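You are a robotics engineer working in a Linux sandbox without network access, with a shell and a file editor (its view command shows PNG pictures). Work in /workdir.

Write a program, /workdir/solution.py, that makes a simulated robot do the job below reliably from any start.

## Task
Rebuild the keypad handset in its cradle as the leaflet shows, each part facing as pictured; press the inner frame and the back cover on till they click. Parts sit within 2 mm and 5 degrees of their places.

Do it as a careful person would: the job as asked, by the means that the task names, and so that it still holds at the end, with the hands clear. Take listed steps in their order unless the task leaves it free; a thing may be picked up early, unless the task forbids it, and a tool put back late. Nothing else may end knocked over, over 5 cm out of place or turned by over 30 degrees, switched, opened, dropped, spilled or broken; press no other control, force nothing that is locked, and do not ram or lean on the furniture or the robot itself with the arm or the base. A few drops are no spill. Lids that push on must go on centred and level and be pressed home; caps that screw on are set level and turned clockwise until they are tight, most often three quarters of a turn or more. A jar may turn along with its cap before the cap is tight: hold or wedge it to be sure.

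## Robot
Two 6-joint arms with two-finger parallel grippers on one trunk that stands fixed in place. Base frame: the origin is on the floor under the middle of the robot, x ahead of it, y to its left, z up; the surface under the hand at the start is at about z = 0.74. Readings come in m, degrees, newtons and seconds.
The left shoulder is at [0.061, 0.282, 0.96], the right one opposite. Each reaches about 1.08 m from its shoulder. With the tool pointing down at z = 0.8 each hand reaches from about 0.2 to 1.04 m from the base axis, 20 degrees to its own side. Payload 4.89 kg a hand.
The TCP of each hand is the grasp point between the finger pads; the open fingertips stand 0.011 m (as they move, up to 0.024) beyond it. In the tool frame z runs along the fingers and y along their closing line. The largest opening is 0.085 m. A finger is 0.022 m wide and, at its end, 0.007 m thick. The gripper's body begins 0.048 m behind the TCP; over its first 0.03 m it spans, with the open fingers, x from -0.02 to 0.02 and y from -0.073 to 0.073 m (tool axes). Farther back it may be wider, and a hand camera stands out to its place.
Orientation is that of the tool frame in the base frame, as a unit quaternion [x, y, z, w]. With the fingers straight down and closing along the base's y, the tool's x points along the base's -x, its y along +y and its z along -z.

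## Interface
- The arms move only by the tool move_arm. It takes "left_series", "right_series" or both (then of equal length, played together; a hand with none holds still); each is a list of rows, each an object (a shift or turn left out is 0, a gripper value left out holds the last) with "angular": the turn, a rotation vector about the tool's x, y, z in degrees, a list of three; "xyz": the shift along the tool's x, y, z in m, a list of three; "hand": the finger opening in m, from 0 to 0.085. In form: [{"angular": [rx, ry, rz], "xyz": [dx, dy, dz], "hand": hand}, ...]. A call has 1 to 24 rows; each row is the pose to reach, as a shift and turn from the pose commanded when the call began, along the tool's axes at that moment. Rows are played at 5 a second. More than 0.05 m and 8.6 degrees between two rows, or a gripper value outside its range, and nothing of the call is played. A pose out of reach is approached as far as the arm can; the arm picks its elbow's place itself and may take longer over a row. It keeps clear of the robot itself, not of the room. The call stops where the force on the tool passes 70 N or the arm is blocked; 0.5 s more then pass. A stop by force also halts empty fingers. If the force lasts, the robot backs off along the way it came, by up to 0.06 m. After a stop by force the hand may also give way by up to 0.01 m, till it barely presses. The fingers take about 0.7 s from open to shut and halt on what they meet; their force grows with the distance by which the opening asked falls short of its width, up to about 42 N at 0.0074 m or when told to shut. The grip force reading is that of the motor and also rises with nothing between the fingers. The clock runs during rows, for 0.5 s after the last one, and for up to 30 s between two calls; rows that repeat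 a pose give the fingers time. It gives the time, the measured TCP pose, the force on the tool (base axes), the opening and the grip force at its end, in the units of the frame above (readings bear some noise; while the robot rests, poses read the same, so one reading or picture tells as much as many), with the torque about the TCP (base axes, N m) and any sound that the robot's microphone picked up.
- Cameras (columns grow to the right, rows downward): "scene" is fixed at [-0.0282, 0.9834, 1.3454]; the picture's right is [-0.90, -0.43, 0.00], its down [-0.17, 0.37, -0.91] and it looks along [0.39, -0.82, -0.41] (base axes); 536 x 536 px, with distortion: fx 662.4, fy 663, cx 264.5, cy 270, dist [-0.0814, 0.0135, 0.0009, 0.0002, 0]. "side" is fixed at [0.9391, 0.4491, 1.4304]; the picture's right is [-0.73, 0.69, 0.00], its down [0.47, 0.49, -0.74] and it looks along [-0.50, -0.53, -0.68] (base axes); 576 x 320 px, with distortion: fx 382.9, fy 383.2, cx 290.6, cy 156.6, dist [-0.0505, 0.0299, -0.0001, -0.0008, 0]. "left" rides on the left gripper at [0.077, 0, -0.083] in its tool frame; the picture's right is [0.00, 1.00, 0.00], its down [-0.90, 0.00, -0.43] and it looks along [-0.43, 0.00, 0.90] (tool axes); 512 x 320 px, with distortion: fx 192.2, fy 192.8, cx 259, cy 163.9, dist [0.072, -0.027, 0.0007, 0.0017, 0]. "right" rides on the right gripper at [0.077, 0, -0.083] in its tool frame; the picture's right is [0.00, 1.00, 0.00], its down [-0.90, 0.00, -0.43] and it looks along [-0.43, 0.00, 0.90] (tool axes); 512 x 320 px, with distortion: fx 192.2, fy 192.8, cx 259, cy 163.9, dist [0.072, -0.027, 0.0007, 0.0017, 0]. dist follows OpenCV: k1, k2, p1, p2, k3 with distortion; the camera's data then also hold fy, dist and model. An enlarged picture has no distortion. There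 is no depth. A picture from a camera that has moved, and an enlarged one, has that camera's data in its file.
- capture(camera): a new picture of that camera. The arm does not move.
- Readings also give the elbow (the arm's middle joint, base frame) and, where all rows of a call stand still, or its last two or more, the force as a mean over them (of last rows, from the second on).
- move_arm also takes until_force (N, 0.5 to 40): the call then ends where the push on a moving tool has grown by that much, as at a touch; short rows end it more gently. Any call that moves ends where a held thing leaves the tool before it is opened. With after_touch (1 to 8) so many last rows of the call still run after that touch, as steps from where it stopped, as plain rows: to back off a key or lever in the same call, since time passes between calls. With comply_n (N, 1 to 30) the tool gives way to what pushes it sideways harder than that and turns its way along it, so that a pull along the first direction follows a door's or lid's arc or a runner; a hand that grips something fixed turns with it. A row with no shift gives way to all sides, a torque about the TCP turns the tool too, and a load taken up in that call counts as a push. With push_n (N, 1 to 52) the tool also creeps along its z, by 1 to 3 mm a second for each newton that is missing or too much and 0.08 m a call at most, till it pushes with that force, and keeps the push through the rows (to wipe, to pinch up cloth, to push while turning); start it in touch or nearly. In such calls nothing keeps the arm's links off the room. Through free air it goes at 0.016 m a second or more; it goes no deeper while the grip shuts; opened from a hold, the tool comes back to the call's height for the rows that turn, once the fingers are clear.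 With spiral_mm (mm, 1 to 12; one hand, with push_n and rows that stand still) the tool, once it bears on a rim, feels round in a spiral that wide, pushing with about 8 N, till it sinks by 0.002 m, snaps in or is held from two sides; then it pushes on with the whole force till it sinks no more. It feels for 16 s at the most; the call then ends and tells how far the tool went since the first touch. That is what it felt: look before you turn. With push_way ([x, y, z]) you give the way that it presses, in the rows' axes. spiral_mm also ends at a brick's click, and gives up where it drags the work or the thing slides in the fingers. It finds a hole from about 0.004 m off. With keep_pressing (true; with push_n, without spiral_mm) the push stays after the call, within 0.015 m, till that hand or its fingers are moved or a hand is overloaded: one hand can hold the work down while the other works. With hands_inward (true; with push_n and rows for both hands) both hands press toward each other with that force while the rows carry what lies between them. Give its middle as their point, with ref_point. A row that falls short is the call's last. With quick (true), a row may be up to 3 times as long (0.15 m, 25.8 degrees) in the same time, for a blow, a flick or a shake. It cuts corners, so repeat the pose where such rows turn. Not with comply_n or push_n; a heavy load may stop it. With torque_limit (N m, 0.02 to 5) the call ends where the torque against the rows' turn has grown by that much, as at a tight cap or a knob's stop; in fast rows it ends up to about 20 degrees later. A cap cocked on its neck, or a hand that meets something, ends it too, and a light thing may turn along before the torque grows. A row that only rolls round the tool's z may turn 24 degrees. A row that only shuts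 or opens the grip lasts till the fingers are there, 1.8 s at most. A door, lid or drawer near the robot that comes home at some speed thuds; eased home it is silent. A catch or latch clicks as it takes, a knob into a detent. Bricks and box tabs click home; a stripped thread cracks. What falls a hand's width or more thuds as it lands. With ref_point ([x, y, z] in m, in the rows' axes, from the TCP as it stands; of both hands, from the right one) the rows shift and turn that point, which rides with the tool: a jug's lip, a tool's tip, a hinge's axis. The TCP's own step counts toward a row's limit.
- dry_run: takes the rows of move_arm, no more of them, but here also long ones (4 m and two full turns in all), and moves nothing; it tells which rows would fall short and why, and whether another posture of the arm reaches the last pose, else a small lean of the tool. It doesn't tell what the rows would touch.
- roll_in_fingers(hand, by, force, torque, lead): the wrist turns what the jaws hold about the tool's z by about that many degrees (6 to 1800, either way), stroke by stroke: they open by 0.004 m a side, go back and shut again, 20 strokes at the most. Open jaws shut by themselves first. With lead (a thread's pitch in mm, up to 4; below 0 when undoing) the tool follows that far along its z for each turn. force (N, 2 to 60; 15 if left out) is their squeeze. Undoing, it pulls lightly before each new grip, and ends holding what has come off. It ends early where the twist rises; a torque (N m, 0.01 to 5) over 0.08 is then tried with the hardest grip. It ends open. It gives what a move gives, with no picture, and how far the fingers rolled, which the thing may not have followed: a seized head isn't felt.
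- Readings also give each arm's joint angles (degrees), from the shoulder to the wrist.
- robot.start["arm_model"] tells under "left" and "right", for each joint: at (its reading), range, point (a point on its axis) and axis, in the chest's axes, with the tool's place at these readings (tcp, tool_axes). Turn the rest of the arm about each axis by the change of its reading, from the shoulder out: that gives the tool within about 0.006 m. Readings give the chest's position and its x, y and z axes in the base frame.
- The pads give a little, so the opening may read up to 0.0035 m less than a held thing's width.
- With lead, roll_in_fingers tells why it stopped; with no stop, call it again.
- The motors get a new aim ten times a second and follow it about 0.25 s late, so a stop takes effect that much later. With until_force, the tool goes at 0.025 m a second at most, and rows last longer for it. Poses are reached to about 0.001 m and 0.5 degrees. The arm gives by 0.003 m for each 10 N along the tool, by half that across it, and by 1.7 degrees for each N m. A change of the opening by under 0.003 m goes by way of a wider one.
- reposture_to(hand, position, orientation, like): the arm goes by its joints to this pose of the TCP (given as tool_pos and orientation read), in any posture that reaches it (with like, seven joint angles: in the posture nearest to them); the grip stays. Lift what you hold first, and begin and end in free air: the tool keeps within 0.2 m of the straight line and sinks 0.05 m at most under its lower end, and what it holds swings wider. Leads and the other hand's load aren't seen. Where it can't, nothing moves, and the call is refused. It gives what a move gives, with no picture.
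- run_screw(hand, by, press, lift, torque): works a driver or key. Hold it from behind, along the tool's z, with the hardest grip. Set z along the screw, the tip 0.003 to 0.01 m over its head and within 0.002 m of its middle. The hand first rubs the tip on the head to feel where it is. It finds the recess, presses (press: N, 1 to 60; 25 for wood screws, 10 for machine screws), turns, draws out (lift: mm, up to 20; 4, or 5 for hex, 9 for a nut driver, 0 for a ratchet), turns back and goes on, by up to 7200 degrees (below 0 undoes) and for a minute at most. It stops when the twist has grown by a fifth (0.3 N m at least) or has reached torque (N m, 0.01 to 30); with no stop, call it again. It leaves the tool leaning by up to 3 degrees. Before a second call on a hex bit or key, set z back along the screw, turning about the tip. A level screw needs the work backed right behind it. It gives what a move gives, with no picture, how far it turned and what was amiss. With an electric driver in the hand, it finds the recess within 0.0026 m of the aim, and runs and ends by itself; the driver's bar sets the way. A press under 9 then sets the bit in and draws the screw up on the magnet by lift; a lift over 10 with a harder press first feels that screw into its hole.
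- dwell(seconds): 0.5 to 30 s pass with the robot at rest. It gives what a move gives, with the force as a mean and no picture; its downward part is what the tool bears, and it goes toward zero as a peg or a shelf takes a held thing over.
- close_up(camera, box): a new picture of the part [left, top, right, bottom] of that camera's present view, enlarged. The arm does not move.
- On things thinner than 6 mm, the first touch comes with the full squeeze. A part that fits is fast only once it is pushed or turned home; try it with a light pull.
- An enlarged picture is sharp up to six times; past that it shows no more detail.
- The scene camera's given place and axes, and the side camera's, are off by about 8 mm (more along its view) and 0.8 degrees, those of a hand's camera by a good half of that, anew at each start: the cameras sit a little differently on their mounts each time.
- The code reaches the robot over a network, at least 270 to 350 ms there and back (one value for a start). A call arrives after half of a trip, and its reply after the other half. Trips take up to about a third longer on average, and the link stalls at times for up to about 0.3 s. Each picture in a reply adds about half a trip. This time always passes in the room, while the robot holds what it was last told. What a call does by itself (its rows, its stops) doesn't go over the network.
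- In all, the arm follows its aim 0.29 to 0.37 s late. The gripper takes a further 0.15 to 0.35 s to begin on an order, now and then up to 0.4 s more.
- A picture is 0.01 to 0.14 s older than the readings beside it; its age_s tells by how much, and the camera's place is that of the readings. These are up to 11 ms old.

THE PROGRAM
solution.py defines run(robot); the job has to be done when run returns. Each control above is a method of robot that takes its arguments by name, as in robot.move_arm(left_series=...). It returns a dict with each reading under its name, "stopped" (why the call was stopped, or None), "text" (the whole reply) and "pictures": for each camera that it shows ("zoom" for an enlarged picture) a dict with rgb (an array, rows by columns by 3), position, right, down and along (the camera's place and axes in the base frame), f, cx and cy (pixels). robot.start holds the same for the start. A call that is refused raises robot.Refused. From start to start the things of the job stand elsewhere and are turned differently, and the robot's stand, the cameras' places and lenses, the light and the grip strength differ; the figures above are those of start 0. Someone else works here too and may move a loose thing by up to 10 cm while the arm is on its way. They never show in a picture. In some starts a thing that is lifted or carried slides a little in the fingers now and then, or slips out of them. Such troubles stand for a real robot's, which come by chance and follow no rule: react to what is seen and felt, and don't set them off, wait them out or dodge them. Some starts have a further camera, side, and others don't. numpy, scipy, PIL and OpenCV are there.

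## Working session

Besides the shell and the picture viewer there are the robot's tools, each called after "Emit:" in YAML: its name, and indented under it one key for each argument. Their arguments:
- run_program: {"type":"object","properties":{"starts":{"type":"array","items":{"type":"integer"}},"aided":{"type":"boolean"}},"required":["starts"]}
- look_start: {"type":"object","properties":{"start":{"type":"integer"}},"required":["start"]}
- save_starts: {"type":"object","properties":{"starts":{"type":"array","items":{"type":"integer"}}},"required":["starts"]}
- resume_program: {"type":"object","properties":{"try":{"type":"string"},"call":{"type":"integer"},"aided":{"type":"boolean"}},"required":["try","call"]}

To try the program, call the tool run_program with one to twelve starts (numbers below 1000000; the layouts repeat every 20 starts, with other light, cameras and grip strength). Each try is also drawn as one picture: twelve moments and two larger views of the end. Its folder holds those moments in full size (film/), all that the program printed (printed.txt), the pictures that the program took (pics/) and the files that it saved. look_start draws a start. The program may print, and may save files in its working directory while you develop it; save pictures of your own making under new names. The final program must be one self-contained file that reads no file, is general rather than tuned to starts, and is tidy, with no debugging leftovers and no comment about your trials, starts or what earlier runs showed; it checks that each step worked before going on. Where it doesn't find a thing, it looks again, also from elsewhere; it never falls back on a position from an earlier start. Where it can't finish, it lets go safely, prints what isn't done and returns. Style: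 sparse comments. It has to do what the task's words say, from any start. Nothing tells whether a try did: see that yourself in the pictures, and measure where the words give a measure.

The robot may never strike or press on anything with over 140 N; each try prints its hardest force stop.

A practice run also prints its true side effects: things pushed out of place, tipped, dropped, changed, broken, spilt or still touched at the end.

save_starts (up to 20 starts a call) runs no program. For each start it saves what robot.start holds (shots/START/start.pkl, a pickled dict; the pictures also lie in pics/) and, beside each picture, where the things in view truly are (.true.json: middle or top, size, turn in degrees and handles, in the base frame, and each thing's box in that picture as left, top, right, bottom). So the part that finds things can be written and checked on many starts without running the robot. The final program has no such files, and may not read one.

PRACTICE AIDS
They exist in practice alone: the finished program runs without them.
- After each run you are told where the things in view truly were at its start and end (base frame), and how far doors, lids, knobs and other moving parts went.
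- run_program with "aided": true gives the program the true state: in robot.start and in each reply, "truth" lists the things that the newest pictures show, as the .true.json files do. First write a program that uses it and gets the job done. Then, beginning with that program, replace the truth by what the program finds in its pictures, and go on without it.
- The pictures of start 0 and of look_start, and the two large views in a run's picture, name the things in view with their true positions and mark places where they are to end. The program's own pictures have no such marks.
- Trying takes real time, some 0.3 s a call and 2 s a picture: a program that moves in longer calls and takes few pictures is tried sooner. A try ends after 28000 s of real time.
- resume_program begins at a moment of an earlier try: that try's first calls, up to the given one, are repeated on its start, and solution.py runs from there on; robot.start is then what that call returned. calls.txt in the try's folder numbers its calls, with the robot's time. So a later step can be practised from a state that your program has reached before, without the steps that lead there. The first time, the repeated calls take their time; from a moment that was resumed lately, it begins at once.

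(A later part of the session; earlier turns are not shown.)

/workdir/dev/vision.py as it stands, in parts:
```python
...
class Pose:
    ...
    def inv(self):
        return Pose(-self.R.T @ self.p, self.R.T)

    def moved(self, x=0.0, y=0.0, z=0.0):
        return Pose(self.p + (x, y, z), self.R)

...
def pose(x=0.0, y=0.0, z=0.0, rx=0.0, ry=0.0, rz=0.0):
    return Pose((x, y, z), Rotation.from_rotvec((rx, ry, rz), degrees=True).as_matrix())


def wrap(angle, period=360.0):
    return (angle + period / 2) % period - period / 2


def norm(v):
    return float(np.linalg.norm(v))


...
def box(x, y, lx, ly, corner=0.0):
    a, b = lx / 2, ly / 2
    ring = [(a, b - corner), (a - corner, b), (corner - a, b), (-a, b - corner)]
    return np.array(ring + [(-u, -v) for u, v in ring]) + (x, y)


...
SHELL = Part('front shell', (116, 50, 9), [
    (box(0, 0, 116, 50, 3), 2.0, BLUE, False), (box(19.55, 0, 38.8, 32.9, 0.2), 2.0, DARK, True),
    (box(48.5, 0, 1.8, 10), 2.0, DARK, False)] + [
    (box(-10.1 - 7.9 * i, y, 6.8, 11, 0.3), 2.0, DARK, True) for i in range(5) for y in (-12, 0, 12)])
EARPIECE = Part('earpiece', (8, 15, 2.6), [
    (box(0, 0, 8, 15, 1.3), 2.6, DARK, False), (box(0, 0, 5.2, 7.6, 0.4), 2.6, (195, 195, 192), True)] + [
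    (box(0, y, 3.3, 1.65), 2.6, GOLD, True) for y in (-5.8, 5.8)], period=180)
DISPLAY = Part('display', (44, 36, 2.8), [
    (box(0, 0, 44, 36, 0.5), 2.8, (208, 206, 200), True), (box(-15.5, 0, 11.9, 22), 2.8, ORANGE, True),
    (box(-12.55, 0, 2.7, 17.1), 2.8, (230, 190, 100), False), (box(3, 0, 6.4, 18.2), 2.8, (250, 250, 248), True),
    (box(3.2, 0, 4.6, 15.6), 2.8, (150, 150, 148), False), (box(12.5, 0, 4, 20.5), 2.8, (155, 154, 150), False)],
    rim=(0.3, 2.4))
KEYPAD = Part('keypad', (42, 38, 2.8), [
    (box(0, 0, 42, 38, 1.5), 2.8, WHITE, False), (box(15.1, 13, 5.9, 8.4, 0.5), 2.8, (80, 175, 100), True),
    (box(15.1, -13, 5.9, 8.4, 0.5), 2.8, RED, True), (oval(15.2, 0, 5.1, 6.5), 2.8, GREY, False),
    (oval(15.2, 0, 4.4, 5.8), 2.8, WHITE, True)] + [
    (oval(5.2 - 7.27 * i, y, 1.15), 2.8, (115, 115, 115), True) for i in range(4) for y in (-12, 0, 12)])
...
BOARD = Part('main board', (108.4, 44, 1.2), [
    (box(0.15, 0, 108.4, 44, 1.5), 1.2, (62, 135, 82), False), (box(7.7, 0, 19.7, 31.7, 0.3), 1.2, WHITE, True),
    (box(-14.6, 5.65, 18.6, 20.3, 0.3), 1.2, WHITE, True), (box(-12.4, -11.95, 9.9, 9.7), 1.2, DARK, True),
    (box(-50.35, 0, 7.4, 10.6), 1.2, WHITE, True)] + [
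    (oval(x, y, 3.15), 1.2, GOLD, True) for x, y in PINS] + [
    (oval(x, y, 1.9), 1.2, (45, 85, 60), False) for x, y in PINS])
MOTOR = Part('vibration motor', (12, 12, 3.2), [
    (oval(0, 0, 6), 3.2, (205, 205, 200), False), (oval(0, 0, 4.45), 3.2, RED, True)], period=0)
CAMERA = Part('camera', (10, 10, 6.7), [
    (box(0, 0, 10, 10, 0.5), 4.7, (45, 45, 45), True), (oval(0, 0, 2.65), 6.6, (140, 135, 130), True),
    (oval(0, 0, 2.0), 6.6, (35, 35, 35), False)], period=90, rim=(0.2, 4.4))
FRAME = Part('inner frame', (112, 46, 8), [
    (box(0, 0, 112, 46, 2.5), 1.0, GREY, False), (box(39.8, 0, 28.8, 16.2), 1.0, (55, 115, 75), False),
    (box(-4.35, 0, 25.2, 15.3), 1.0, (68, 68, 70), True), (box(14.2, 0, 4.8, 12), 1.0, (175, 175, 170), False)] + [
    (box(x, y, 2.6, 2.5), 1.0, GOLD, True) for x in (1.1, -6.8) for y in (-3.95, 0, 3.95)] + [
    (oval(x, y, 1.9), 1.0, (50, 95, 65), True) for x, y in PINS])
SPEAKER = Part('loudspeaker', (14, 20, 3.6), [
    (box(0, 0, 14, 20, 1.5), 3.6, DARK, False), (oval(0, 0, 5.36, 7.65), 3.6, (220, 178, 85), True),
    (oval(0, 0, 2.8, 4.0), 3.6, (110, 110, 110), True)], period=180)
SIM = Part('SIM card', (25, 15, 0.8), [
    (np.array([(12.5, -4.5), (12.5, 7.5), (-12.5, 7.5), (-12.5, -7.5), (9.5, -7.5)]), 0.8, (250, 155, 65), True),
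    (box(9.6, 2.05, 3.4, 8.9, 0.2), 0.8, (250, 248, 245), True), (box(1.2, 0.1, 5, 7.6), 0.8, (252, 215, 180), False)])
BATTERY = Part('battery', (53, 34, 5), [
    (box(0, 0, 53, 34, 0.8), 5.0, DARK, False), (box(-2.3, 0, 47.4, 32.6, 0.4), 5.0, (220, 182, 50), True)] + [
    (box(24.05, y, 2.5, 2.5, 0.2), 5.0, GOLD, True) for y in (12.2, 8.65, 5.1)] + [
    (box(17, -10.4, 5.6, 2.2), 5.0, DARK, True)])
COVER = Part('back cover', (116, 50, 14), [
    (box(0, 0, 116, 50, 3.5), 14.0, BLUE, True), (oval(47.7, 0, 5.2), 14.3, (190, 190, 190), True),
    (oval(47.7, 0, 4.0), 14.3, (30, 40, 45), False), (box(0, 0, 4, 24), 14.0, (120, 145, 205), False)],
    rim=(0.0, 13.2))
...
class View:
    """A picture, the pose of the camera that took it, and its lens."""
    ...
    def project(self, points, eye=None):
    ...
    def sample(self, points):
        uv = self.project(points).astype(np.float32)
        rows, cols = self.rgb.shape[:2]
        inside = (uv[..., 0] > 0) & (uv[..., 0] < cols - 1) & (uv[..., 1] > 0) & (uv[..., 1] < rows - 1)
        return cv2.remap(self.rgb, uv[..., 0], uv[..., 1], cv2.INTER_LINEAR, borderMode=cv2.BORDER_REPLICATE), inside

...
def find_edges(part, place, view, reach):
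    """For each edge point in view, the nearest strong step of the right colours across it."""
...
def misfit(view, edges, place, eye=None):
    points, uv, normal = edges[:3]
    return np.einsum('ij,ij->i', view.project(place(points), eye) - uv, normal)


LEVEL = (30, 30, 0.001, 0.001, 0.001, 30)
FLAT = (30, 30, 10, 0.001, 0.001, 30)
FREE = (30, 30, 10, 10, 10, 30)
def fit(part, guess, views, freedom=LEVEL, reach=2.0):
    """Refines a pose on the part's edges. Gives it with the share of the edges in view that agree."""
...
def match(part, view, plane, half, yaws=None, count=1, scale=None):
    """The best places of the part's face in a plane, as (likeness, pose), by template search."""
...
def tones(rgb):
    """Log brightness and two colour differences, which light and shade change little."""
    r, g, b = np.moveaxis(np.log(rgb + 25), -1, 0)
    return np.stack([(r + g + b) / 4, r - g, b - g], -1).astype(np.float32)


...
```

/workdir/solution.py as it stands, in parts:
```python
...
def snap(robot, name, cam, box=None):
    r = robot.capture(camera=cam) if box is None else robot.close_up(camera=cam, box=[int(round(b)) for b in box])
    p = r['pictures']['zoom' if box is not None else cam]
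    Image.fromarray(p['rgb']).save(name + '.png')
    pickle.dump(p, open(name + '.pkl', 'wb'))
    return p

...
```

```bash
cd /workdir; cat > dev/arm.py <<'EOF'


# ---------------------------------------------------------------- the arms
# A hand's frame lies at its TCP, with z up and x ahead when the fingers point down and close along y.

FLIP = np.diag([-1.0, 1.0, -1.0])
CAMERA_MOUNT = Pose((-76.85, 0, 82.7), pose(ry=-25.47).R @ np.array([[0, 1, 0], [1, 0, 0], [0, 0, -1]]))


class Trouble(Exception):
    pass


def reach(opening):
    """How far the fingertips stand beyond the TCP."""
    return np.sqrt(57.0 ** 2 - ((opening - 12.3) / 2) ** 2) - 32.9


def given_eye(picture):
    axes = np.array([picture['right'], picture['down'], picture['along']]).T
    return Pose(1000 * np.array(picture['position']), Rotation.from_matrix(axes).as_matrix())


class Arm:
    def __init__(self, robot, side):
        self.robot, self.side = robot, side
        self.sign = 1 if side == 'left' else -1
        self.lens = robot.start['pictures'][side]
        self.mount = CAMERA_MOUNT
        self.offsets = []
        self.clicks = 0
        self.base = 1000 * np.array(robot.start['arm_model'][side]['point'][0][:2])
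        self.read(robot.start)

    def read(self, reply):
        turn = Rotation.from_quat(reply[self.side + '_orientation']).as_matrix()
        self.at = Pose(1000 * np.array(reply[self.side + '_tool_pos']), turn @ FLIP)
        self.opening = 1000 * reply[self.side + '_opening']
        self.force = np.array(reply[self.side + '_wrist_force'])
        self.stopped = reply['stopped']
        self.clicks += 'click' in reply['text'].lower()

    def play(self, steps, opening=None, **options):
        rows = [{'xyz': (FLIP @ s[:3] / 1000).tolist(), 'angular': (FLIP @ s[3:]).tolist()} for s in steps]
        if opening is not None:
            for row in rows:
                row['hand'] = float(np.clip(opening, 0, 85)) / 1000
        self.read(self.robot.move_arm(**{self.side + '_series': rows}, **options))

    def heading(self, p):
        x, y = p[:2] - self.base
        return np.degrees(np.arctan2(y, x) + self.sign * np.arcsin(min(1.0, 127 / np.hypot(x, y))))

    def wrist(self, place):
        return wrap(place.yaw - self.heading(place.p))

    def go(self, goal, opening=None, step=35.0, rest=2, **options):
        """Straight to goal, turning the way that the wrist allows. False if the arm was stopped."""
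        while True:
            spin = self.wrist(goal) - self.wrist(self.at) + self.heading(goal.p) - self.heading(self.at.p)
            legs = int(max(abs(spin) / 150, norm(goal.p - self.at.p) / step / 20)) + 1
            end = goal
            if legs > 1:
                end = Pose(self.at.p + (goal.p - self.at.p) / legs, pose(rz=spin / legs).R @ self.at.R)
            change = self.at.inv() * end
            change = np.r_[change.p, change.turn]
            count = min(24 - rest, int(max(norm(change[:3]) / step, norm(change[3:]) / 8)) + 1)
            self.play([change * min(i / count, 1) for i in range(1, count + rest + 1)], opening, **options)
            if self.stopped or legs == 1:
                return not self.stopped

    def travel(self, goal, floor, opening=None):
        """To goal, by a way that keeps the TCP above floor."""
        if norm((goal.p - self.at.p)[:2]) > 6 or abs(wrap(goal.yaw - self.at.yaw)) > 10:
            if self.at.p[2] < floor - 2:
                self.go(Pose((*self.at.p[:2], floor), self.at.R), rest=0)
            if goal.p[2] < floor - 2:
                self.go(Pose((*goal.p[:2], floor), goal.R), opening, rest=0)
        if not self.go(goal, opening) or norm(goal.p - self.at.p) > 10:
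            raise Trouble(f'the {self.side} arm did not reach its pose')

    def settle(self, goal, within=(0.3, 0.3, 0.3), tries=8):
        """Small compliant steps, until the reading is within the given distances of goal."""
        asked, rests = np.zeros(3), []
        for _ in range(tries):
            change = self.at.inv() * goal
            if (np.abs(change.p) <= within).all() and norm(change.turn) < 0.2:
                return True
            rests.append(self.at.p - asked)
            shift = goal.p - np.mean(rests, 0) - asked
            asked = asked + shift
            move = np.r_[self.at.R.T @ shift, change.turn * (norm(change.turn) > 0.12)]
            count = int(max(norm(shift) / 4, norm(change.turn) / 4)) + 1
            steps = [move * i / count for i in range(1, count + 1)]
            self.play([move + (0, 0, 1, 0, 0, 0)] * (norm(shift) < 1) + steps, comply_n=8, until_force=6)
            if self.stopped:
                return False
        return True

    def push(self, force, rows=10):
        self.play([np.zeros(6)] * rows, push_n=force)

    def touch(self, force=2.0, deepest=-np.inf):
        """Creeps down until the hand bears on something."""
        for _ in range(12):
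            before = self.at.p[2]
            self.push(force, 5)
            if (self.force[2] > force / 2 and before - self.at.p[2] < 0.4) or self.at.p[2] < deepest:
                break

    def grip(self, opening):
        self.play([np.zeros(6)] * 3, opening)

    def look(self, points=None, margin=8):
        """A picture from this hand, enlarged on the given points."""
        if points is None:
            picture = self.robot.capture(camera=self.side)['pictures'][self.side]
        else:
            uv = View(self.lens, self.at * self.mount).project(points)
            size = np.array(self.lens['rgb'].shape[1::-1])
            low, high = np.clip(uv.min(0) - margin, 0, size), np.clip(uv.max(0) + margin, 0, size)
            half = size / 2 * np.clip(((high - low) / size).max(), 1 / 6, 0.95)
            middle = np.clip((low + high) / 2, half, size - half)
            area = [int(round(v)) for v in (*(middle - half), *(middle + half))]
            picture = self.robot.close_up(camera=self.side, box=area)['pictures']['zoom']
        hand = given_eye(picture) * CAMERA_MOUNT.inv()
        self.offsets.append(self.at.p - hand.p)
        hand.p = hand.p + np.median(self.offsets, 0)
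        if norm(hand.p - self.at.p) < 0.6:
            hand.p = (hand.p + self.at.p) / 2
        self.at = hand
        view = View(picture, hand * self.mount)
        view.hand = hand
        return view

    def look_at(self, part, place, margin=8):
        corners = box(0, 0, *part.size[:2])
        return self.look(place(np.c_[corners, np.full(8, part.face)]), margin)
EOF
cat > dev/job.py <<'EOF'


# ---------------------------------------------------------------- the job

TABLE = 740.0
MAT_TOP, STAND_TOP = -14.0, -7.0


class Step:
    """Where a part goes on its carrier, and how it is held on the way."""

    def __init__(self, part, side, carrier, seat, tip, rim, across=False, along=0.0, stop=0.0):
        self.part, self.side, self.carrier, self.seat = part, side, carrier, seat
        self.tip, self.rim, self.along, self.stop = tip, rim, along, stop
        self.turn = 90 if across else 0
        self.width = part.size[0 if across else 1]


STEPS = [
    Step(EARPIECE, 'left', SHELL, pose(48.5, 0, 2), tip=1.0, rim=1.6, across=True, stop=1.1),
    Step(DISPLAY, 'left', SHELL, pose(19.6, 0, 2), tip=0.6, rim=1.6),
    Step(KEYPAD, 'left', SHELL, pose(-25.9, 0, 2), tip=0.6, rim=1.6),
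    Step(BOARD, 'left', SHELL, pose(0, 0, 5.3), tip=-1.2, rim=4.2),
    Step(MOTOR, 'left', BOARD, pose(33.25, 0, 1.2), tip=1.2, rim=1.5, stop=0.3),
    Step(CAMERA, 'left', BOARD, pose(47.7, 0, 1.2), tip=1.9, rim=1.5, along=2.5),
    Step(FRAME, 'right', BOARD, pose(0, 0, 1.2), tip=-0.8, rim=7.0),
    Step(SIM, 'right', FRAME, pose(-4.35, 0, 1), tip=-0.6, rim=1.0, stop=1.6),
    Step(SPEAKER, 'right', FRAME, pose(-43, 0, 1), tip=1.5, rim=1.5, stop=4.0),
    Step(BATTERY, 'right', FRAME, pose(-4.3, 0, 2), tip=1.5, rim=4.5),
    Step(COVER, 'right', FRAME, pose(0, 0, -4.5), tip=5.0, rim=12.5),
]


def level(place):
    return pose(*place.p, rz=place.yaw)


class Job:
    def __init__(self, robot):
        self.robot = robot
        self.arms = {side: Arm(robot, side) for side in ('left', 'right')}
        self.places = {}

    def mat_middle(self):
        x, y = np.meshgrid(np.arange(200, 900, 10.0), np.arange(-600, 600, 10.0), indexing='ij')
        grid = np.stack([x, y, np.full_like(x, TABLE + 8)], -1)
        votes = np.zeros(x.shape)
        for picture in self.robot.start['pictures'].values():
            colours, inside = View(picture, given_eye(picture)).sample(grid)
            tone = tones(colours)
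            votes += inside & (tone[..., 1] < -0.2) & (tone[..., 2] < -0.05)
        green = cv2.morphologyEx((votes > 0).astype(np.uint8), cv2.MORPH_CLOSE, np.ones((9, 9)))
        green = cv2.morphologyEx(green, cv2.MORPH_OPEN, np.ones((7, 7)))
        count, labels, stats, _ = cv2.connectedComponentsWithStats(green)
        if count < 2:
            return None
        return grid[labels == 1 + stats[1:, 4].argmax()].mean(0)

    def park(self, arm):
        goal = pose(470, self.middle[1] + arm.sign * 380, TABLE + 280)
        arm.travel(goal, TABLE + 150)

    def survey(self, arm, x, y, half=(130, 170)):
        arm.travel(pose(x + 10, y, TABLE + 220), TABLE + 150, opening=85)
        corners = box(x, y, 2 * half[0], 2 * half[1])
        return arm.look(np.c_[corners, np.full(8, TABLE + 15)], 0)

    def calibrate(self, arm, guess):
        """Finds the camera's true mount from views of the front shell and a touch of its floor."""
        views = []
        for x, y, z, yaw in ((55, 0, 75, 0), (-10, 0, 50, 0), (30, 45 * arm.sign, 60, 0), (0, -60 * arm.sign, 55, -90 * arm.sign),
                             (0, 5 * arm.sign, 45, -90 * arm.sign), (0, 30 * arm.sign, 55, 80 * arm.sign)):
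            arm.travel(guess * pose(x, y, z, rz=yaw), guess.p[2] + 45)
            views.append(arm.look(guess(np.c_[box(-3, 0, 88, 36), np.full(8, 2)]), 10))
            if len(views) == 1:
                guess = match(SHELL, views[0], guess.moved(z=2), (25, 25), np.arange(-8, 9, 2), scale=2)[0][1]
                guess = level(fit(SHELL, guess, views, FLAT)[0])
        own = []
        for view in views:
            place = match(SHELL, view, guess.moved(z=2), (20, 20), np.arange(-3, 4, 1.5), scale=2)[0][1]
            place = fit(SHELL, place, [view], FLAT, 3.0)[0]
            own.append(fit(SHELL, place, [view], FREE)[0])
        x = np.zeros(10)
        edges = [find_edges(SHELL, place, view, 0.5) for place, view in zip(own, views)]

        def errors(x, floor=None):
            mount, shell = CAMERA_MOUNT * pose(*x[:6]), guess * pose(*x[6:9], rz=x[9])
            off = np.concatenate([misfit(v, e, shell, v.hand * mount) for v, e in zip(views, edges)])
            return np.r_[off, x[:6] / 50, [] if floor is None else 100 * (shell.p[2] + 2 - floor)]

        x = least_squares(errors, x, loss='soft_l1', f_scale=0.3).x
        shell = guess * pose(*x[6:9], rz=x[9])
        note('calib', x, shell.p, np.std(errors(x)), [len(e[0]) for e in edges])
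        arm.travel(shell * pose(19.5, 0, 2 + reach(0) + 20), shell.p[2] + 45, opening=0)
        arm.go(shell * pose(19.5, 0, 2 + reach(0) - 6), step=1.5, rest=0, until_force=2, comply_n=8)
        arm.push(3, 5)
        floor = arm.at.p[2] - reach(0)
        arm.go(arm.at.moved(z=20), rest=0)
        x = least_squares(errors, x, args=(floor,)).x
        arm.mount = CAMERA_MOUNT * pose(*x[:6])
        self.places[SHELL] = guess * pose(*x[6:9], rz=x[9])
        note('calib', x, self.places[SHELL].p, np.std(errors(x)), floor, np.median(arm.offsets, 0), np.std(arm.offsets, 0))

    def inspect(self, arm, part, guess, yaw=0.0):
        hand = pose(*guess.p[:2], max(guess.p[2] + 45 + 0.35 * part.radius, self.cruise), rz=yaw) * pose(45, 0, 0)
        arm.travel(hand, self.cruise, opening=70)
        view = arm.look_at(part, guess, 14)
        plane = level(guess).moved(z=part.face)
        likeness, place = match(part, view, plane, (12, 12), np.arange(-12, 13, 3))[0]
        place, score = fit(part, place, [view], FLAT if part.radius > 25 else LEVEL)
        note('inspect', part.name, likeness, place.p, place.turn, score)
        return place, view

    def pick(self, arm, step, place, first):
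        part = step.part
        turn = min(step.turn + np.array([0, -180]), key=lambda t: abs(wrap(place.yaw + t + 10 * arm.sign)))
        hold = pose(step.along, 0, step.tip + reach(step.width), rz=turn)
        arm.travel((place * hold).moved(z=part.size[2] + 8), self.cruise, opening=step.width + 8)
        view = arm.look_at(part, place)
        free, score = fit(part, place, [first, view], FREE if part.radius > 20 else FLAT)
        note('before', part.name, free.p, free.turn, score)
        if part is COVER:
            place = free
        else:
            place = level(Pose((*free.p[:2], self.places[SHELL].p[2] + STAND_TOP + 0.25), free.R))
            place, score = fit(part, place, [first, view])
        if part.period == 0:
            place = pose(*place.p)
        note('before', part.name, place.p, place.turn, score)
        ok = arm.settle(place * hold, (0.6, 0.6, 0.2))
        arm.grip(step.width - 3.5)
        held = arm.at.inv() * place
        note('gripped', ok, arm.opening, (held * hold).p, (held * hold).turn)
        arm.go(Pose((*arm.at.p[:2], self.cruise), arm.at.R), step=10)
        return self.in_hand(arm, step, Pose(held.p * (1, 0, 1), hold.inv().R))

    def in_hand(self, arm, step, held):
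        view = arm.look_at(step.part, arm.at * held)
        place, score = fit(step.part, view.hand * held, [view])
        free, score2 = fit(step.part, place, [view], FREE)
        new = view.hand.inv() * place
        note('in hand', (held.inv() * new).p, (held.inv() * new).turn, score, 'free', (place.inv() * free).p, (place.inv() * free).turn, score2, arm.opening)
        return view.hand.inv() * free if step.part.radius > 50 else new

    def put(self, arm, step, held):
        part = step.part
        seat = self.places[step.carrier] * step.seat
        top = max(step.rim, step.stop)
        arm.travel((seat * held.inv()).moved(z=top + 8), self.cruise)
        held = self.in_hand(arm, step, held)
        goal = seat * held.inv()
        ok = arm.settle(goal.moved(z=top + 1.5), (0.25, 0.25, 0.7))
        note('hover', ok, arm.at.p - goal.p)
        arm.touch(2.5)
        note('down', arm.at.p - goal.p, arm.force, arm.clicks)
        arm.look_at(part, seat)
        arm.grip(step.width + 3)
        arm.settle(arm.at.moved(z=12), tries=1)
        arm.look_at(part, seat)
        place, _ = self.inspect(arm, part, seat)
        note('RESULT', part.name, (seat.inv() * place).p, (seat.inv() * place).turn)
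        self.places[part] = level(Pose((*place.p[:2], seat.p[2]), place.R))

    def press(self, arm, step, spot, height):
        place = self.places[step.part]
        arm.travel(place * pose(spot, 0, height + reach(0) + 12), self.cruise, opening=0)
        arm.settle(place * pose(spot, 0, height + reach(0) + 3), (0.5, 0.5, 1))
        arm.touch(3)
        for force in (3, 6, 10, 15, 20, 25, 30, 40):
            before = arm.clicks
            arm.push(force, 8)
            note('press', force, arm.force, arm.at.p[2] - reach(0) - height - place.p[2], arm.clicks)
            if arm.clicks > before:
                break
        arm.go(arm.at.moved(z=15), step=5)
        self.inspect(arm, step.part, place)

    def run(self):
        left, right = self.arms['left'], self.arms['right']
        self.middle = self.mat_middle()
        note('middle', self.middle)
        self.park(right)
        view = self.survey(left, *self.middle[:2], (110, 150))
        likeness, shell = match(SHELL, view, pose(*self.middle[:2], TABLE + 24), (100, 140))[0]
        note('shell', likeness, shell.p, shell.yaw)
        self.calibrate(left, shell)
        self.park(left)
        self.calibrate(right, self.places[SHELL])
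        self.park(right)
        shell = self.places[SHELL]
        self.cruise = shell.p[2] + 52
        side = None
        for step in STEPS:
            arm = self.arms[step.side]
            if side != step.side:
                if side:
                    self.park(self.arms[side])
                side = step.side
                centre = shell((0, arm.sign * 210, 0))
                overview = self.survey(arm, *centre[:2], (140, 210))
            found = match(step.part, overview, pose(*centre[:2], shell.p[2] + STAND_TOP + step.part.face), (120, 170), count=3)
            note('----', step.part.name, [(round(a, 2), b.p, round(b.yaw)) for a, b in found])
            guess = found[0][1]
            if step.part.period < 360:
                guess = pose(*guess.p, rz=wrap(guess.yaw, step.part.period or 0.01))
            place, view = self.inspect(arm, step.part, guess)
            held = self.pick(arm, step, place, view)
            self.put(arm, step, held)
            if step.part is FRAME:
                self.press(arm, step, -4.35, 1.0)
            if step.part is COVER:
                self.press(arm, step, 0, 14.0)
        self.park(right)


def run(robot):
    Job(robot).run()
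EOF
cat > dev/debug.py <<'EOF'


import pickle as _pickle, traceback as _tb
np.set_printoptions(precision=2, suppress=True, linewidth=250)
_LOG = open('log.txt', 'w')
_N = [0, 0.0]
_VIEWS = []

def _fmt(a):
    if isinstance(a, (float, np.floating)): return f'{a:.2f}'
    if isinstance(a, Pose): return f'<{a.p} {a.turn}>'
    if isinstance(a, (list, tuple)): return '(' + ' '.join(_fmt(b) for b in a) + ')'
    return str(a)

def note(*a):
    print(f'[{_N[0]} v{len(_VIEWS) - 1} {_N[1]:.0f}s]', *[_fmt(b) for b in a], file=_LOG, flush=True)

class _Spy:
    def __init__(self, robot):
        self._r, self.start, self.Refused = robot, robot.start, robot.Refused
        self._f = open('trace.txt', 'w')
    def __getattr__(self, name):
        def call(**kw):
            rep = getattr(self._r, name)(**kw)
            _N[0] += 1
            _N[1] = rep.get('time') or _N[1]
            if name == 'move_arm':
                side = 'left' if 'left_series' in kw else 'right'
                rows = kw[side + '_series']
                extra = [l for l in rep['text'].splitlines() if not l.startswith(('time', 'left_', 'right_', 'chest', 'left joints', 'right joints'))]
                print(_N[0], _N[1], side, len(rows), np.array(rows[-1]['xyz']) * 1000, np.array(rows[-1]['angular']), rows[-1].get('hand'), {k: v for k, v in kw.items() if 'series' not in k}, '->', np.array(rep[side + '_tool_pos']) * 1000, rep[side + '_wrist_force'], rep[side + '_opening'], rep[side + '_finger_force'], extra, file=self._f, flush=True)
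                if extra and not (len(extra) == 1 and 'changed by as much' in extra[0]): note('   >>', extra)
            else:
                print(_N[0], name, kw, file=self._f, flush=True)
            return rep
        return call

_look = Arm.look
def _look2(self, *a, **k):
    v = _look(self, *a, **k)
    cv2.imwrite(f'v{len(_VIEWS):03d}.png', v.rgb[::-1, ::-1, ::-1].astype(np.uint8))
    _VIEWS.append(dict(f=v.f, centre=v.centre, dist=v.dist, eye=(v.eye.p, v.eye.R), hand=(v.hand.p, v.hand.R), side=self.side, opening=self.opening, offset=self.offsets[-1]))
    _pickle.dump(_VIEWS, open('views.pkl', 'wb'))
    return v
Arm.look = _look2

_run = run
def run(robot):
    try:
        _run(_Spy(robot))
    except Exception:
        note(_tb.format_exc())
        raise
EOF
cat > dev/build.sh <<'EOF'
cd /workdir; cat dev/vision.py dev/arm.py dev/job.py dev/debug.py > solution.py; python3 -m py_compile solution.py
EOF
sh dev/build.sh
```

```text
(no output)
```

Emit:
run_program:
  starts: [1]

```text
start 1: the program ran to its end; ended at 1014 s after 594 calls; force stops 0; side effects: none; picture: runs/009_start1/film.png
truly, at the start (base frame, m): white keypad middle [0.363, 0.145, 0.756], turned -90.0 degrees; silver display middle [0.463, 0.145, 0.756], turned -90.0 degrees; small black earpiece middle [0.488, 0.215, 0.756], turned -90.0 degrees; green main board middle [0.413, 0.295, 0.756], turned -90.0 degrees; square phone camera middle [0.413, 0.215, 0.758], turned -90.0 degrees; round vibration motor middle [0.338, 0.215, 0.757], turned -90.0 degrees; gold loudspeaker middle [0.493, -0.12, 0.757], turned -90.0 degrees; orange sim card middle [0.428, -0.12, 0.755], turned -90.0 degrees; yellow battery middle [0.343, -0.12, 0.758], turned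 -90.0 degrees; grey inner frame middle [0.413, -0.045, 0.759], turned -90.0 degrees; blue back cover middle [0.399, -0.234, 0.755], turned 8.0 degrees; keypad phone leaflet middle [0.706, -0.022, 0.873], turned -103.0 degrees; blue front shell middle [0.413, 0.05, 0.767], turned -90.0 degrees; aluminium cradle middle [0.413, 0.05, 0.757], turned -90.0 degrees; green work board middle [0.413, 0.05, 0.747], turned -90.0 degrees
truly, at the end (base frame, m): white keypad middle [0.363, 0.145, 0.756], turned -90.0 degrees; silver display middle [0.463, 0.145, 0.756], turned -90.0 degrees; small black earpiece middle [0.488, 0.215, 0.756], turned -90.0 degrees; green main board middle [0.413, 0.295, 0.756], turned -90.0 degrees; square phone camera middle [0.413, 0.215, 0.758], turned -90.0 degrees; round vibration motor middle [0.338, 0.215, 0.757], turned -90.0 degrees; gold loudspeaker middle [0.493, -0.12, 0.757], turned -90.0 degrees; orange sim card middle [0.428, -0.12, 0.755], turned -90.0 degrees; yellow battery middle [0.343, -0.12, 0.758], turned -90.0 degrees; grey inner frame middle [0.412, -0.044, 0.759], turned -91.0 degrees; blue back cover middle [0.399, -0.234, 0.755], turned 8.0 degrees; keypad phone leaflet middle [0.706, -0.022, 0.873], turned -103.0 degrees
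```

```bash
cd /workdir; cat runs/009_start1/log.txt
```

```text
[0 v-1 0s] middle [410.94  45.68 748.  ]
[3 v0 5s] shell 0.76 [414.27  49.02 762.  ] 0.00
[16 v6 29s] calib [ -0.57  22.13 -50.38   0.4   -0.04  -0.02  -2.86  -0.6   54.98   0.01] [412.75  49.8  804.76] 0.12 (760 760 760 760 760 760)
[21 v6 45s] calib [ -0.51  17.21 -39.81   0.43  -0.06  -0.02  -2.84  -0.6   43.35   0.01] [412.76  49.8  793.13] 0.12 795.13 [ 0.81 -0.9   0.56] [0.09 0.36 0.17]
[36 v12 74s] calib [  6.19  18.86 -46.21  -0.25   0.37   0.39  12.77   6.39  25.82  -0.08] [412.83  49.75 808.56] 3.68 (760 452 760 753 752 760)
[41 v12 90s] calib [  8.7   18.34 -44.6    0.25  -0.14  -0.78  11.09   7.4   14.69   0.85] [411.16  50.76 797.43] 3.09 799.43 [-0.68 -0.25 -0.12] [0.1  0.14 0.25]
[45 v13 98s] ---- earpiece ((0.74 [485.75 214.35 790.43] 0) (0.42 [361.75 292.75 790.43] 150) (0.35 [441.75 159.55 790.43] 0))
[47 v14 102s] inspect earpiece 0.91 [487.29 214.78 790.43] [-0.    0.    0.03] 1.00
[50 v15 108s] before earpiece [487.98 214.75 786.79] [0.   0.   0.15] 1.00
[50 v15 108s] before earpiece [487.23 214.78 790.68] [-0.    0.    0.32] 0.54
[52 v15 112s] gripped True 3.80 [-0.18  0.23 -0.26] [-0.   -0.   -0.01]
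[54 v16 114s] in hand [ 0. -0.  0.] [0. 0. 0.] 0.00 free [0. 0. 0.] [0. 0. 0.] 0.00 3.80
[57 v17 118s] in hand [-0.98 -0.13 -0.  ] [-0.   -0.   11.39] 0.13 free [-0.32 -1.75 -3.11] [-0.71 -1.51 -0.54] 0.14 3.80
[65 v17 131s] hover True [ 0.19 -0.14  3.65]
[75 v17 151s] down [  0.09   0.26 -34.85] [-0.6 -0.7  2.3] 0
[82 v20 161s] inspect earpiece 0.30 [477.01  58.23 799.43] [ 0.    0.   -0.56] 0.38
[82 v20 161s] RESULT earpiece [17.43  6.77 -0.  ] [ 0.    0.   -1.16]
[82 v20 161s] ---- display ((0.91 [461.06 144.68 790.43] 0) (0.27 [431.45 145.87 790.43] 176) (0.24 [362.76 142.31 790.43] 120))
[84 v21 165s] inspect display 0.90 [463.02 144.91 786.19] [-0.    0.    0.01] 1.00
[87 v22 170s] before display [462.91 144.9  786.95] [-0.33  0.91  0.02] 1.00
[87 v22 170s] before display [462.32 144.49 790.68] [-0.   -0.   -0.23] 0.41
[96 v22 184s] gripped True 32.60 [-0.38  0.19  0.34] [-0.   -0.    0.11]
[98 v23 186s] in hand [ 1.3 -0.1  0. ] [-0.   -0.    0.42] 0.16 free [-2.59  0.51  4.13] [-1.23  7.35 -0.78] 0.25 32.60
[101 v24 190s] in hand [0. 0. 0.] [ 0. -0.  0.] 0.00 free [0. 0. 0.] [0. 0. 0.] 0.00 32.60
[106 v24 197s] hover True [-0.14 -0.17  3.35]
[116 v24 217s] down [ -0.94  -0.37 -35.35] [-0.3  0.5  2. ] 0
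[123 v27 226s] inspect display -0.25 [410.1   66.81 804.4 ] [ 0.   -0.    0.21] 0.22
[123 v27 226s] RESULT display [-20.49  16.06   4.97] [ 0.  -0.  -0.4]
[123 v27 226s] ---- keypad ((0.86 [362.93 145.11 790.43] 0) (0.34 [466.77 142.75 790.43] -127) (0.12 [407.77 291.43 790.43] 177))
[125 v28 230s] inspect keypad 0.82 [363.36 144.91 785.45] [-0.    0.   -0.04] 1.00
[128 v29 234s] before keypad [363.01 145.06 787.07] [-0.4   1.08 -0.12] 0.94
[128 v29 234s] before keypad [362.04 145.07 790.68] [-0.    0.    0.15] 0.31
[137 v29 248s] gripped True 34.80 [ 0.04 -0.03 -0.08] [-0.11 -0.23 -0.08]
[139 v30 250s] in hand [-1.04 -0.3   0.  ] [-0.   -0.   -0.16] 0.09 free [-3.42  0.3   6.53] [-0.38  2.34 -0.15] 0.13 34.80
[142 v31 254s] in hand [ 1.1   1.11 -0.  ] [-0.    0.   -0.46] 0.18 free [ 0.31  0.07 -0.53] [-0.51  0.37 -0.19] 0.20 34.80
[150 v31 266s] hover True [0.02 0.41 3.45]
[160 v31 286s] down [  0.42  -0.29 -35.85] [-0.7  1.6  2.8] 0
[167 v34 295s] inspect keypad -0.21 [401.38  74.84 789.88] [-0.   -0.    2.74] 0.12
[167 v34 295s] RESULT keypad [16.38 24.18 -9.55] [-0.   -0.    2.14]
[167 v34 295s] ---- main board ((0.86 [412.28 294.09 790.43] 0) (0.59 [365.61 135.75 790.43] 8) (0.55 [470.61 145.75 790.43] 96))
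[169 v35 300s] inspect main board 0.83 [413.02 294.77 786.53] [-0.   -0.   -0.06] 0.99
[172 v36 304s] before main board [413.03 294.81 785.75] [-0.29 -0.5  -0.03] 0.99
[172 v36 304s] before main board [411.96 295.1  790.68] [ 0.  -0.   0.1] 0.27
[181 v36 318s] gripped True 40.60 [-0.14  0.4   0.34] [-0.11  0.11  0.44]
[183 v37 320s] in hand [ 1.56 -0.42 -0.  ] [-0.   -0.   -0.66] 0.09 free [ 0.52 -0.25 -0.6 ] [-1.57 -2.32 -0.12] 0.09 40.60
[186 v38 325s] in hand [0.03 0.32 0.  ] [-0.   -0.   -0.57] 0.10 free [ 0.32  0.84 -3.94] [-0.85 -4.51 -0.57] 0.15 40.60
[194 v38 337s] hover True [-0.26  0.1   6.03]
[206 v38 362s] down [ -5.26   0.8  -39.17] [-0.1 -3.2  2.8] 0
[213 v41 370s] inspect main board 0.02 [397.75  13.29 804.92] [  0.    -0.   -12.28] 0.05
[213 v41 370s] RESULT main board [-13.8  -37.33   2.19] [  0.    -0.   -12.88]
[213 v41 370s] ---- vibration motor ((0.91 [338.15 214.35 790.43] 0) (0.74 [377.35 132.35 790.43] 0) (0.13 [398.15 363.55 790.43] 0))
[215 v42 374s] inspect vibration motor 0.95 [337.63 215.02 790.43] [ 0.  0. -3.] 0.64
[218 v43 378s] before vibration motor [338.24 215.   786.24] [ 0.  0. -3.] 1.00
[218 v43 378s] before vibration motor [337.53 215.08 790.68] [0. 0. 0.] 0.45
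[222 v43 385s] gripped True 9.20 [0.23 0.58 0.08] [ 0.   -0.11 -0.11]
[224 v44 387s] in hand [ 0. -0.  0.] [0. 0. 0.] 0.00 free [0. 0. 0.] [0. 0. 0.] 0.00 9.20
[227 v45 392s] in hand [0. 0. 0.] [-0.  0.  0.] 0.00 free [0. 0. 0.] [0. 0. 0.] 0.00 9.20
[235 v45 403s] hover True [-0.27  0.03  2.55]
[247 v45 428s] down [ -0.37  -0.07 -43.05] [-0.2  0.1  3.7] 0
[254 v48 436s] inspect vibration motor -0.02 [445.33  17.26 803.93] [  0.     0.   -21.28] 0.00
[254 v48 436s] RESULT vibration motor [12.4 14.   0. ] [ 0.  0. -9.]
[254 v48 436s] ---- camera ((0.67 [412.15 214.35 790.43] 0) (0.66 [398.95 281.15 790.43] 0) (0.21 [484.15 217.95 790.43] 15))
[256 v49 440s] inspect camera 0.82 [412.36 214.9  790.43] [-0.  0. -0.] 0.70
[259 v50 444s] before camera [413.36 214.91 785.59] [0.   0.   0.02] 0.91
[259 v50 444s] before camera [412.31 214.89 790.68] [ 0.   -0.   -0.22] 0.45
[268 v50 459s] gripped True 6.80 [-0.09  0.28  0.67] [-0.46 -0.    0.01]
[270 v51 461s] in hand [-0. -0. -0.] [0. 0. 0.] 0.00 free [0. 0. 0.] [0. 0. 0.] 0.00 6.80
[273 v52 466s] in hand [ 0. -0.  0.] [0. 0. 0.] 0.00 free [0. 0. 0.] [0. 0. 0.] 0.00 6.80
[281 v52 478s] hover True [ 0.31 -0.19  2.45]
[292 v52 500s] down [  0.71  -0.19 -43.45] [-0.8  0.8  2.1] 0
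[299 v55 508s] inspect camera 0.05 [430.8   10.18 803.93] [ 0.   -0.   -0.26] 0.15
[299 v55 508s] RESULT camera [-14.75   3.99  -0.  ] [ 0.   -0.   12.02]
[303 v56 517s] ---- inner frame ((0.68 [410.03 -44.22 790.43] 0) (0.44 [378.36 -42.56 790.43] 180) (0.34 [445.03 -44.22 790.43] 0))
[305 v57 521s] inspect inner frame 0.67 [411.45 -45.33 800.39] [-0.    0.    0.54] 0.92
[308 v58 525s] before inner frame [411.3  -45.29 801.36] [-1.43  1.18  0.48] 0.60
[308 v58 525s] before inner frame [413.14 -45.72 790.68] [-0.   -0.    0.89] 0.21
[317 v58 540s] gripped True 42.40 [-0.06 -0.32  0.14] [0.23 0.23 0.09]
[319 v59 542s] in hand [ 0.12 -1.9  -0.  ] [ 0.    0.   -4.45] 0.08 free [ 0.11  0.27 -0.57] [-3.73  5.53  2.23] 0.10 42.40
[322 v60 546s] in hand [ 0.63  0.05 -0.  ] [-0.    0.   -1.03] 0.07 free [ 0.13  0.01 -0.43] [-2.5   0.72 -0.11] 0.07 42.40
[323 v60 548s] hover True [ 0.03 -0.24  8.46]
[335 v60 572s] down [  6.63   4.36 -40.84] [0.5 0.4 2.5] 0
[342 v63 580s] inspect inner frame 0.20 [403.79 -37.82 805.01] [  0.     0.   -13.72] 0.07
[342 v63 580s] RESULT inner frame [ 16.78 -48.65   1.08] [ 0.    0.   -1.44]
[364 v63 620s] press 3 [-0.2 -0.7  2.8] -47.50 0
[365 v63 623s] press 6 [-1.1 -1.1  6.1] -47.60 0
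[366 v63 625s] press 10 [-2.2 -1.6 10.7] -47.70 0
[367 v63 628s] press 15 [-3.4 -2.4 15.1] -47.80 0
[368 v63 631s] press 20 [-0.7 -2.6 18.4] -47.80 0
[369 v63 633s] press 25 [-2.7 -2.3 23.1] -47.90 0
[370 v63 636s] press 30 [-4.1 -3.3 31.7] -48.00 0
[371 v63 638s] press 40 [-5.3 -4.  39.6] -48.00 0
[375 v64 644s] inspect inner frame 0.65 [411.38 -45.11 800.4 ] [-0.    0.    0.44] 0.90
[375 v64 644s] ---- SIM card ((0.79 [ 427.33 -121.57  790.43] 0) (0.23 [ 319.82 -111.85  790.43] 82) (0.19 [ 319.22 -129.46  790.43] 151))
[377 v65 649s] inspect SIM card 0.85 [ 429.39 -119.91  790.43] [-0.   -0.    0.51] 0.66
[380 v66 653s] before SIM card [ 427.13 -119.87  799.76] [-0.   -0.    0.58] 0.76
[380 v66 653s] before SIM card [ 428.17 -119.93  790.68] [-0.    0.    0.54] 0.23
[389 v66 667s] gripped True 12.00 [ 0.17 -0.24  0.17] [ 0.12  0.34 -0.37]
[391 v67 669s] in hand [0. 0. 0.] [0. 0. 0.] 0.00 free [0. 0. 0.] [0. 0. 0.] 0.00 12.00
[394 v68 673s] in hand [ 2.21 -0.65  0.  ] [ 0.   -0.    5.38] 0.13 free [-0.44  0.39  2.35] [-5.24 -7.07 -1.25] 0.16 11.60
[402 v68 685s] hover True [ 0.13 -0.35  3.25]
[414 v68 709s] down [ -0.37   0.65 -42.45] [-0.3  2.2  3.1] 0
[421 v71 717s] inspect SIM card -0.65 [413.15 -42.17 804.93] [-0.  -0.  -4.8] 0.19
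[421 v71 717s] RESULT SIM card [14.47 -2.01 -0.  ] [-0.   -0.    8.92]
[421 v71 717s] ---- loudspeaker ((0.67 [ 493.72 -121.08  790.43] 0) (0.34 [ 434.72 -121.59  790.43] 0) (0.34 [407.26 -45.8  790.43] 90))
[423 v72 721s] inspect loudspeaker 0.86 [ 493.68 -120.34  790.43] [-0.  -0.  -7.2] 0.56
[426 v73 726s] before loudspeaker [ 491.92 -120.1   800.91] [ 0.   -0.    0.86] 0.58
[426 v73 726s] before loudspeaker [ 493.63 -120.32  790.68] [ 0.   -0.   -7.11] 0.29
[435 v73 740s] gripped True 16.90 [-0.43 -0.38 -0.34] [-0.12  0.11  0.11]
[437 v74 742s] in hand [-1.77  0.26  0.  ] [-0.    0.    8.22] 0.09 free [-0.24  0.81  0.85] [-0.94  0.88  3.7 ] 0.11 16.90
[440 v75 747s] in hand [0. 0. 0.] [ 0.  0. -0.] 0.00 free [0. 0. 0.] [0. 0. 0.] 0.00 16.90
[448 v75 759s] hover True [-0.41 -0.6   5.65]
[460 v75 783s] down [  0.09   0.3  -45.95] [-0.2  0.6  0.7] 0
[467 v78 792s] inspect loudspeaker 0.08 [366.89 -28.05 804.93] [ -0.    -0.   -25.12] 0.06
[467 v78 792s] RESULT loudspeaker [4.84 0.73 0.  ] [ -0.   -0.  -11.4]
[467 v78 792s] ---- battery ((0.67 [ 341.21 -121.18  790.43] 0) (0.03 [ 317.6  -119.87  790.43] 165) (-0.14 [ 363.51 -129.05  790.43] -30))
[469 v79 796s] inspect battery 0.80 [ 341.84 -119.87  800.04] [-0.    0.    0.59] 0.91
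[472 v80 800s] before battery [ 341.64 -119.85  800.84] [-1.49  1.4   0.32] 0.69
[472 v80 800s] before battery [ 342.12 -120.82  790.68] [-0.   0.   1.6] 0.17
[481 v80 815s] gripped True 30.60 [-0.08  0.07  0.64] [ 0.34 -0.23  0.22]
[483 v81 817s] in hand [-1.13 -0.04 -0.  ] [-0.    0.   -0.96] 0.13 free [-2.32 -0.28  3.45] [-1.1   0.51  0.05] 0.27 30.60
[486 v82 821s] in hand [-0.01  0.19  0.  ] [-0.   -0.   -0.19] 0.05 free [ 0.14 -0.05 -1.82] [1.02 2.24 3.13] 0.13 30.60
[494 v82 833s] hover True [0.23 0.08 6.35]
[506 v82 858s] down [  0.53  -0.22 -46.75] [0.3 0.1 0.6] 0
[513 v85 866s] inspect battery -1.00 [344.12 -70.51 805.93] [  0.     0.   -13.72] 0.00
[513 v85 866s] RESULT battery [-45.91 -45.91   0.  ] [ 0.  0. -0.]
[513 v85 866s] ---- back cover ((0.69 [ 396.7  -235.89  790.43] 100) (-0.05 [ 391.7  -200.89  790.43] 100) (-0.09 [ 401.7  -270.89  790.43] -80))
[515 v86 870s] inspect back cover 0.63 [ 398.79 -234.09  790.28] [-0.    0.   98.17] 0.58
[518 v87 876s] before back cover [ 398.85 -234.94  791.69] [-1.12 -1.43 98.05] 0.54
[518 v87 876s] before back cover [ 398.85 -234.94  791.69] [-1.12 -1.43 98.05] 0.54
[527 v87 891s] gripped True 47.00 [-0.1  -0.13  0.17] [-0.2   0.23  0.2 ]
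[529 v88 894s] in hand [-1.98 -1.67  0.  ] [ 0.    0.   -0.01] 0.20 free [-0.01  0.    0.09] [0.07 0.04 0.  ] 0.20 47.00
[532 v89 900s] in hand [-0.95  0.21  0.  ] [ 0.   -0.   -0.55] 0.04 free [-1.33  0.06  1.58] [-0.08 -0.23 -0.39] 0.04 47.00
[540 v89 912s] hover True [-0.04 -0.12 13.74]
[552 v89 936s] down [ -0.44   0.08 -38.86] [-0.8 -0.3  0.5] 0
[559 v92 944s] inspect back cover -0.84 [397.84  15.1  799.43] [  0.     0.   -13.72] 0.00
[559 v92 944s] RESULT back cover [-18.33  50.     0.  ] [ 0.  0. -0.]
[581 v92 985s] press 3 [ 0.2 -1.4  2.7] -51.30 0
[582 v92 988s] press 6 [-1.2 -1.4  7. ] -51.40 0
[583 v92 990s] press 10 [-1.7 -1.1 10.7] -51.40 0
[584 v92 993s] press 15 [-2.9 -3.3 14.9] -51.40 0
[585 v92 996s] press 20 [-3.5 -3.8 20.2] -51.40 0
[586 v92 998s] press 25 [-3.4 -3.8 25.9] -51.40 0
[587 v92 1001s] press 30 [-3.8 -4.  29.7] -51.40 0
[588 v92 1004s] press 40 [-7.3 -3.3 40.1] -51.50 0
[592 v93 1009s] inspect back cover -0.41 [411.81  51.16 794.21] [ 0.   -0.    0.47] 0.57
```

```bash
cd /workdir; python3 - <<'EOF'
s=open('dev/job.py').read()
s=s.replace("""[] if floor is None else 100 * (shell.p[2] + 2 - floor)]""","""100 * (mount.p[2] - CAMERA_MOUNT.p[2] if floor is None else shell.p[2] + 2 - floor)]""")
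s=s.replace("""        x = least_squares(errors, x, loss='soft_l1', f_scale=0.3).x
""","""        x = least_squares(errors, x).x
""")
s=s.replace("""        arm.go(shell * pose(19.5, 0, 2 + reach(0) - 6), step=1.5, rest=0, until_force=2, comply_n=8)
        arm.push(3, 5)
""","""        if arm.go(shell * pose(19.5, 0, 2 + reach(0) - 20), step=2.1, rest=0, until_force=2, comply_n=8):
            raise Trouble('the front shell was not felt where it was seen')
        arm.touch(3)
""")
open('dev/job.py','w').write(s)
EOF
sh dev/build.sh
```

```text
(no output)
```

Emit:
run_program:
  starts: [1]

```text
start 1: the program ran to its end; ended at 785 s after 478 calls; force stops 0; side effects: none; picture: runs/010_start1/film.png
truly, at the start (base frame, m): white keypad middle [0.363, 0.145, 0.756], turned -90.0 degrees; silver display middle [0.463, 0.145, 0.756], turned -90.0 degrees; small black earpiece middle [0.488, 0.215, 0.756], turned -90.0 degrees; green main board middle [0.413, 0.295, 0.756], turned -90.0 degrees; square phone camera middle [0.413, 0.215, 0.758], turned -90.0 degrees; round vibration motor middle [0.338, 0.215, 0.757], turned -90.0 degrees; gold loudspeaker middle [0.493, -0.12, 0.757], turned -90.0 degrees; orange sim card middle [0.428, -0.12, 0.755], turned -90.0 degrees; yellow battery middle [0.343, -0.12, 0.758], turned -90.0 degrees; grey inner frame middle [0.413, -0.045, 0.759], turned -90.0 degrees; blue back cover middle [0.399, -0.234, 0.755], turned 8.0 degrees; keypad phone leaflet middle [0.706, -0.022, 0.873], turned -103.0 degrees; blue front shell middle [0.413, 0.05, 0.767], turned -90.0 degrees; aluminium cradle middle [0.413, 0.05, 0.757], turned -90.0 degrees; green work board middle [0.413, 0.05, 0.747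], turned -90.0 degrees
truly, at the end (base frame, m): white keypad middle [0.364, 0.145, 0.756], turned -90.0 degrees; silver display middle [0.434, 0.052, 0.765], turned -90.0 degrees; small black earpiece middle [0.487, 0.216, 0.756], turned -90.0 degrees; green main board middle [0.413, 0.297, 0.756], turned -90.0 degrees; square phone camera middle [0.413, 0.216, 0.758], turned -90.0 degrees; round vibration motor middle [0.338, 0.212, 0.757], turned -85.0 degrees; gold loudspeaker middle [0.493, -0.121, 0.757], turned -90.0 degrees; orange sim card middle [0.428, -0.121, 0.755], turned -90.0 degrees; yellow battery middle [0.42, -0.003, 0.764], turned -88.0 degrees; grey inner frame middle [0.428, -0.001, 0.76], turned -90.0 degrees; blue back cover middle [0.423, 0.004, 0.772], turned -91.0 degrees; keypad phone leaflet middle [0.706, -0.022, 0.873], turned -103.0 degrees
```

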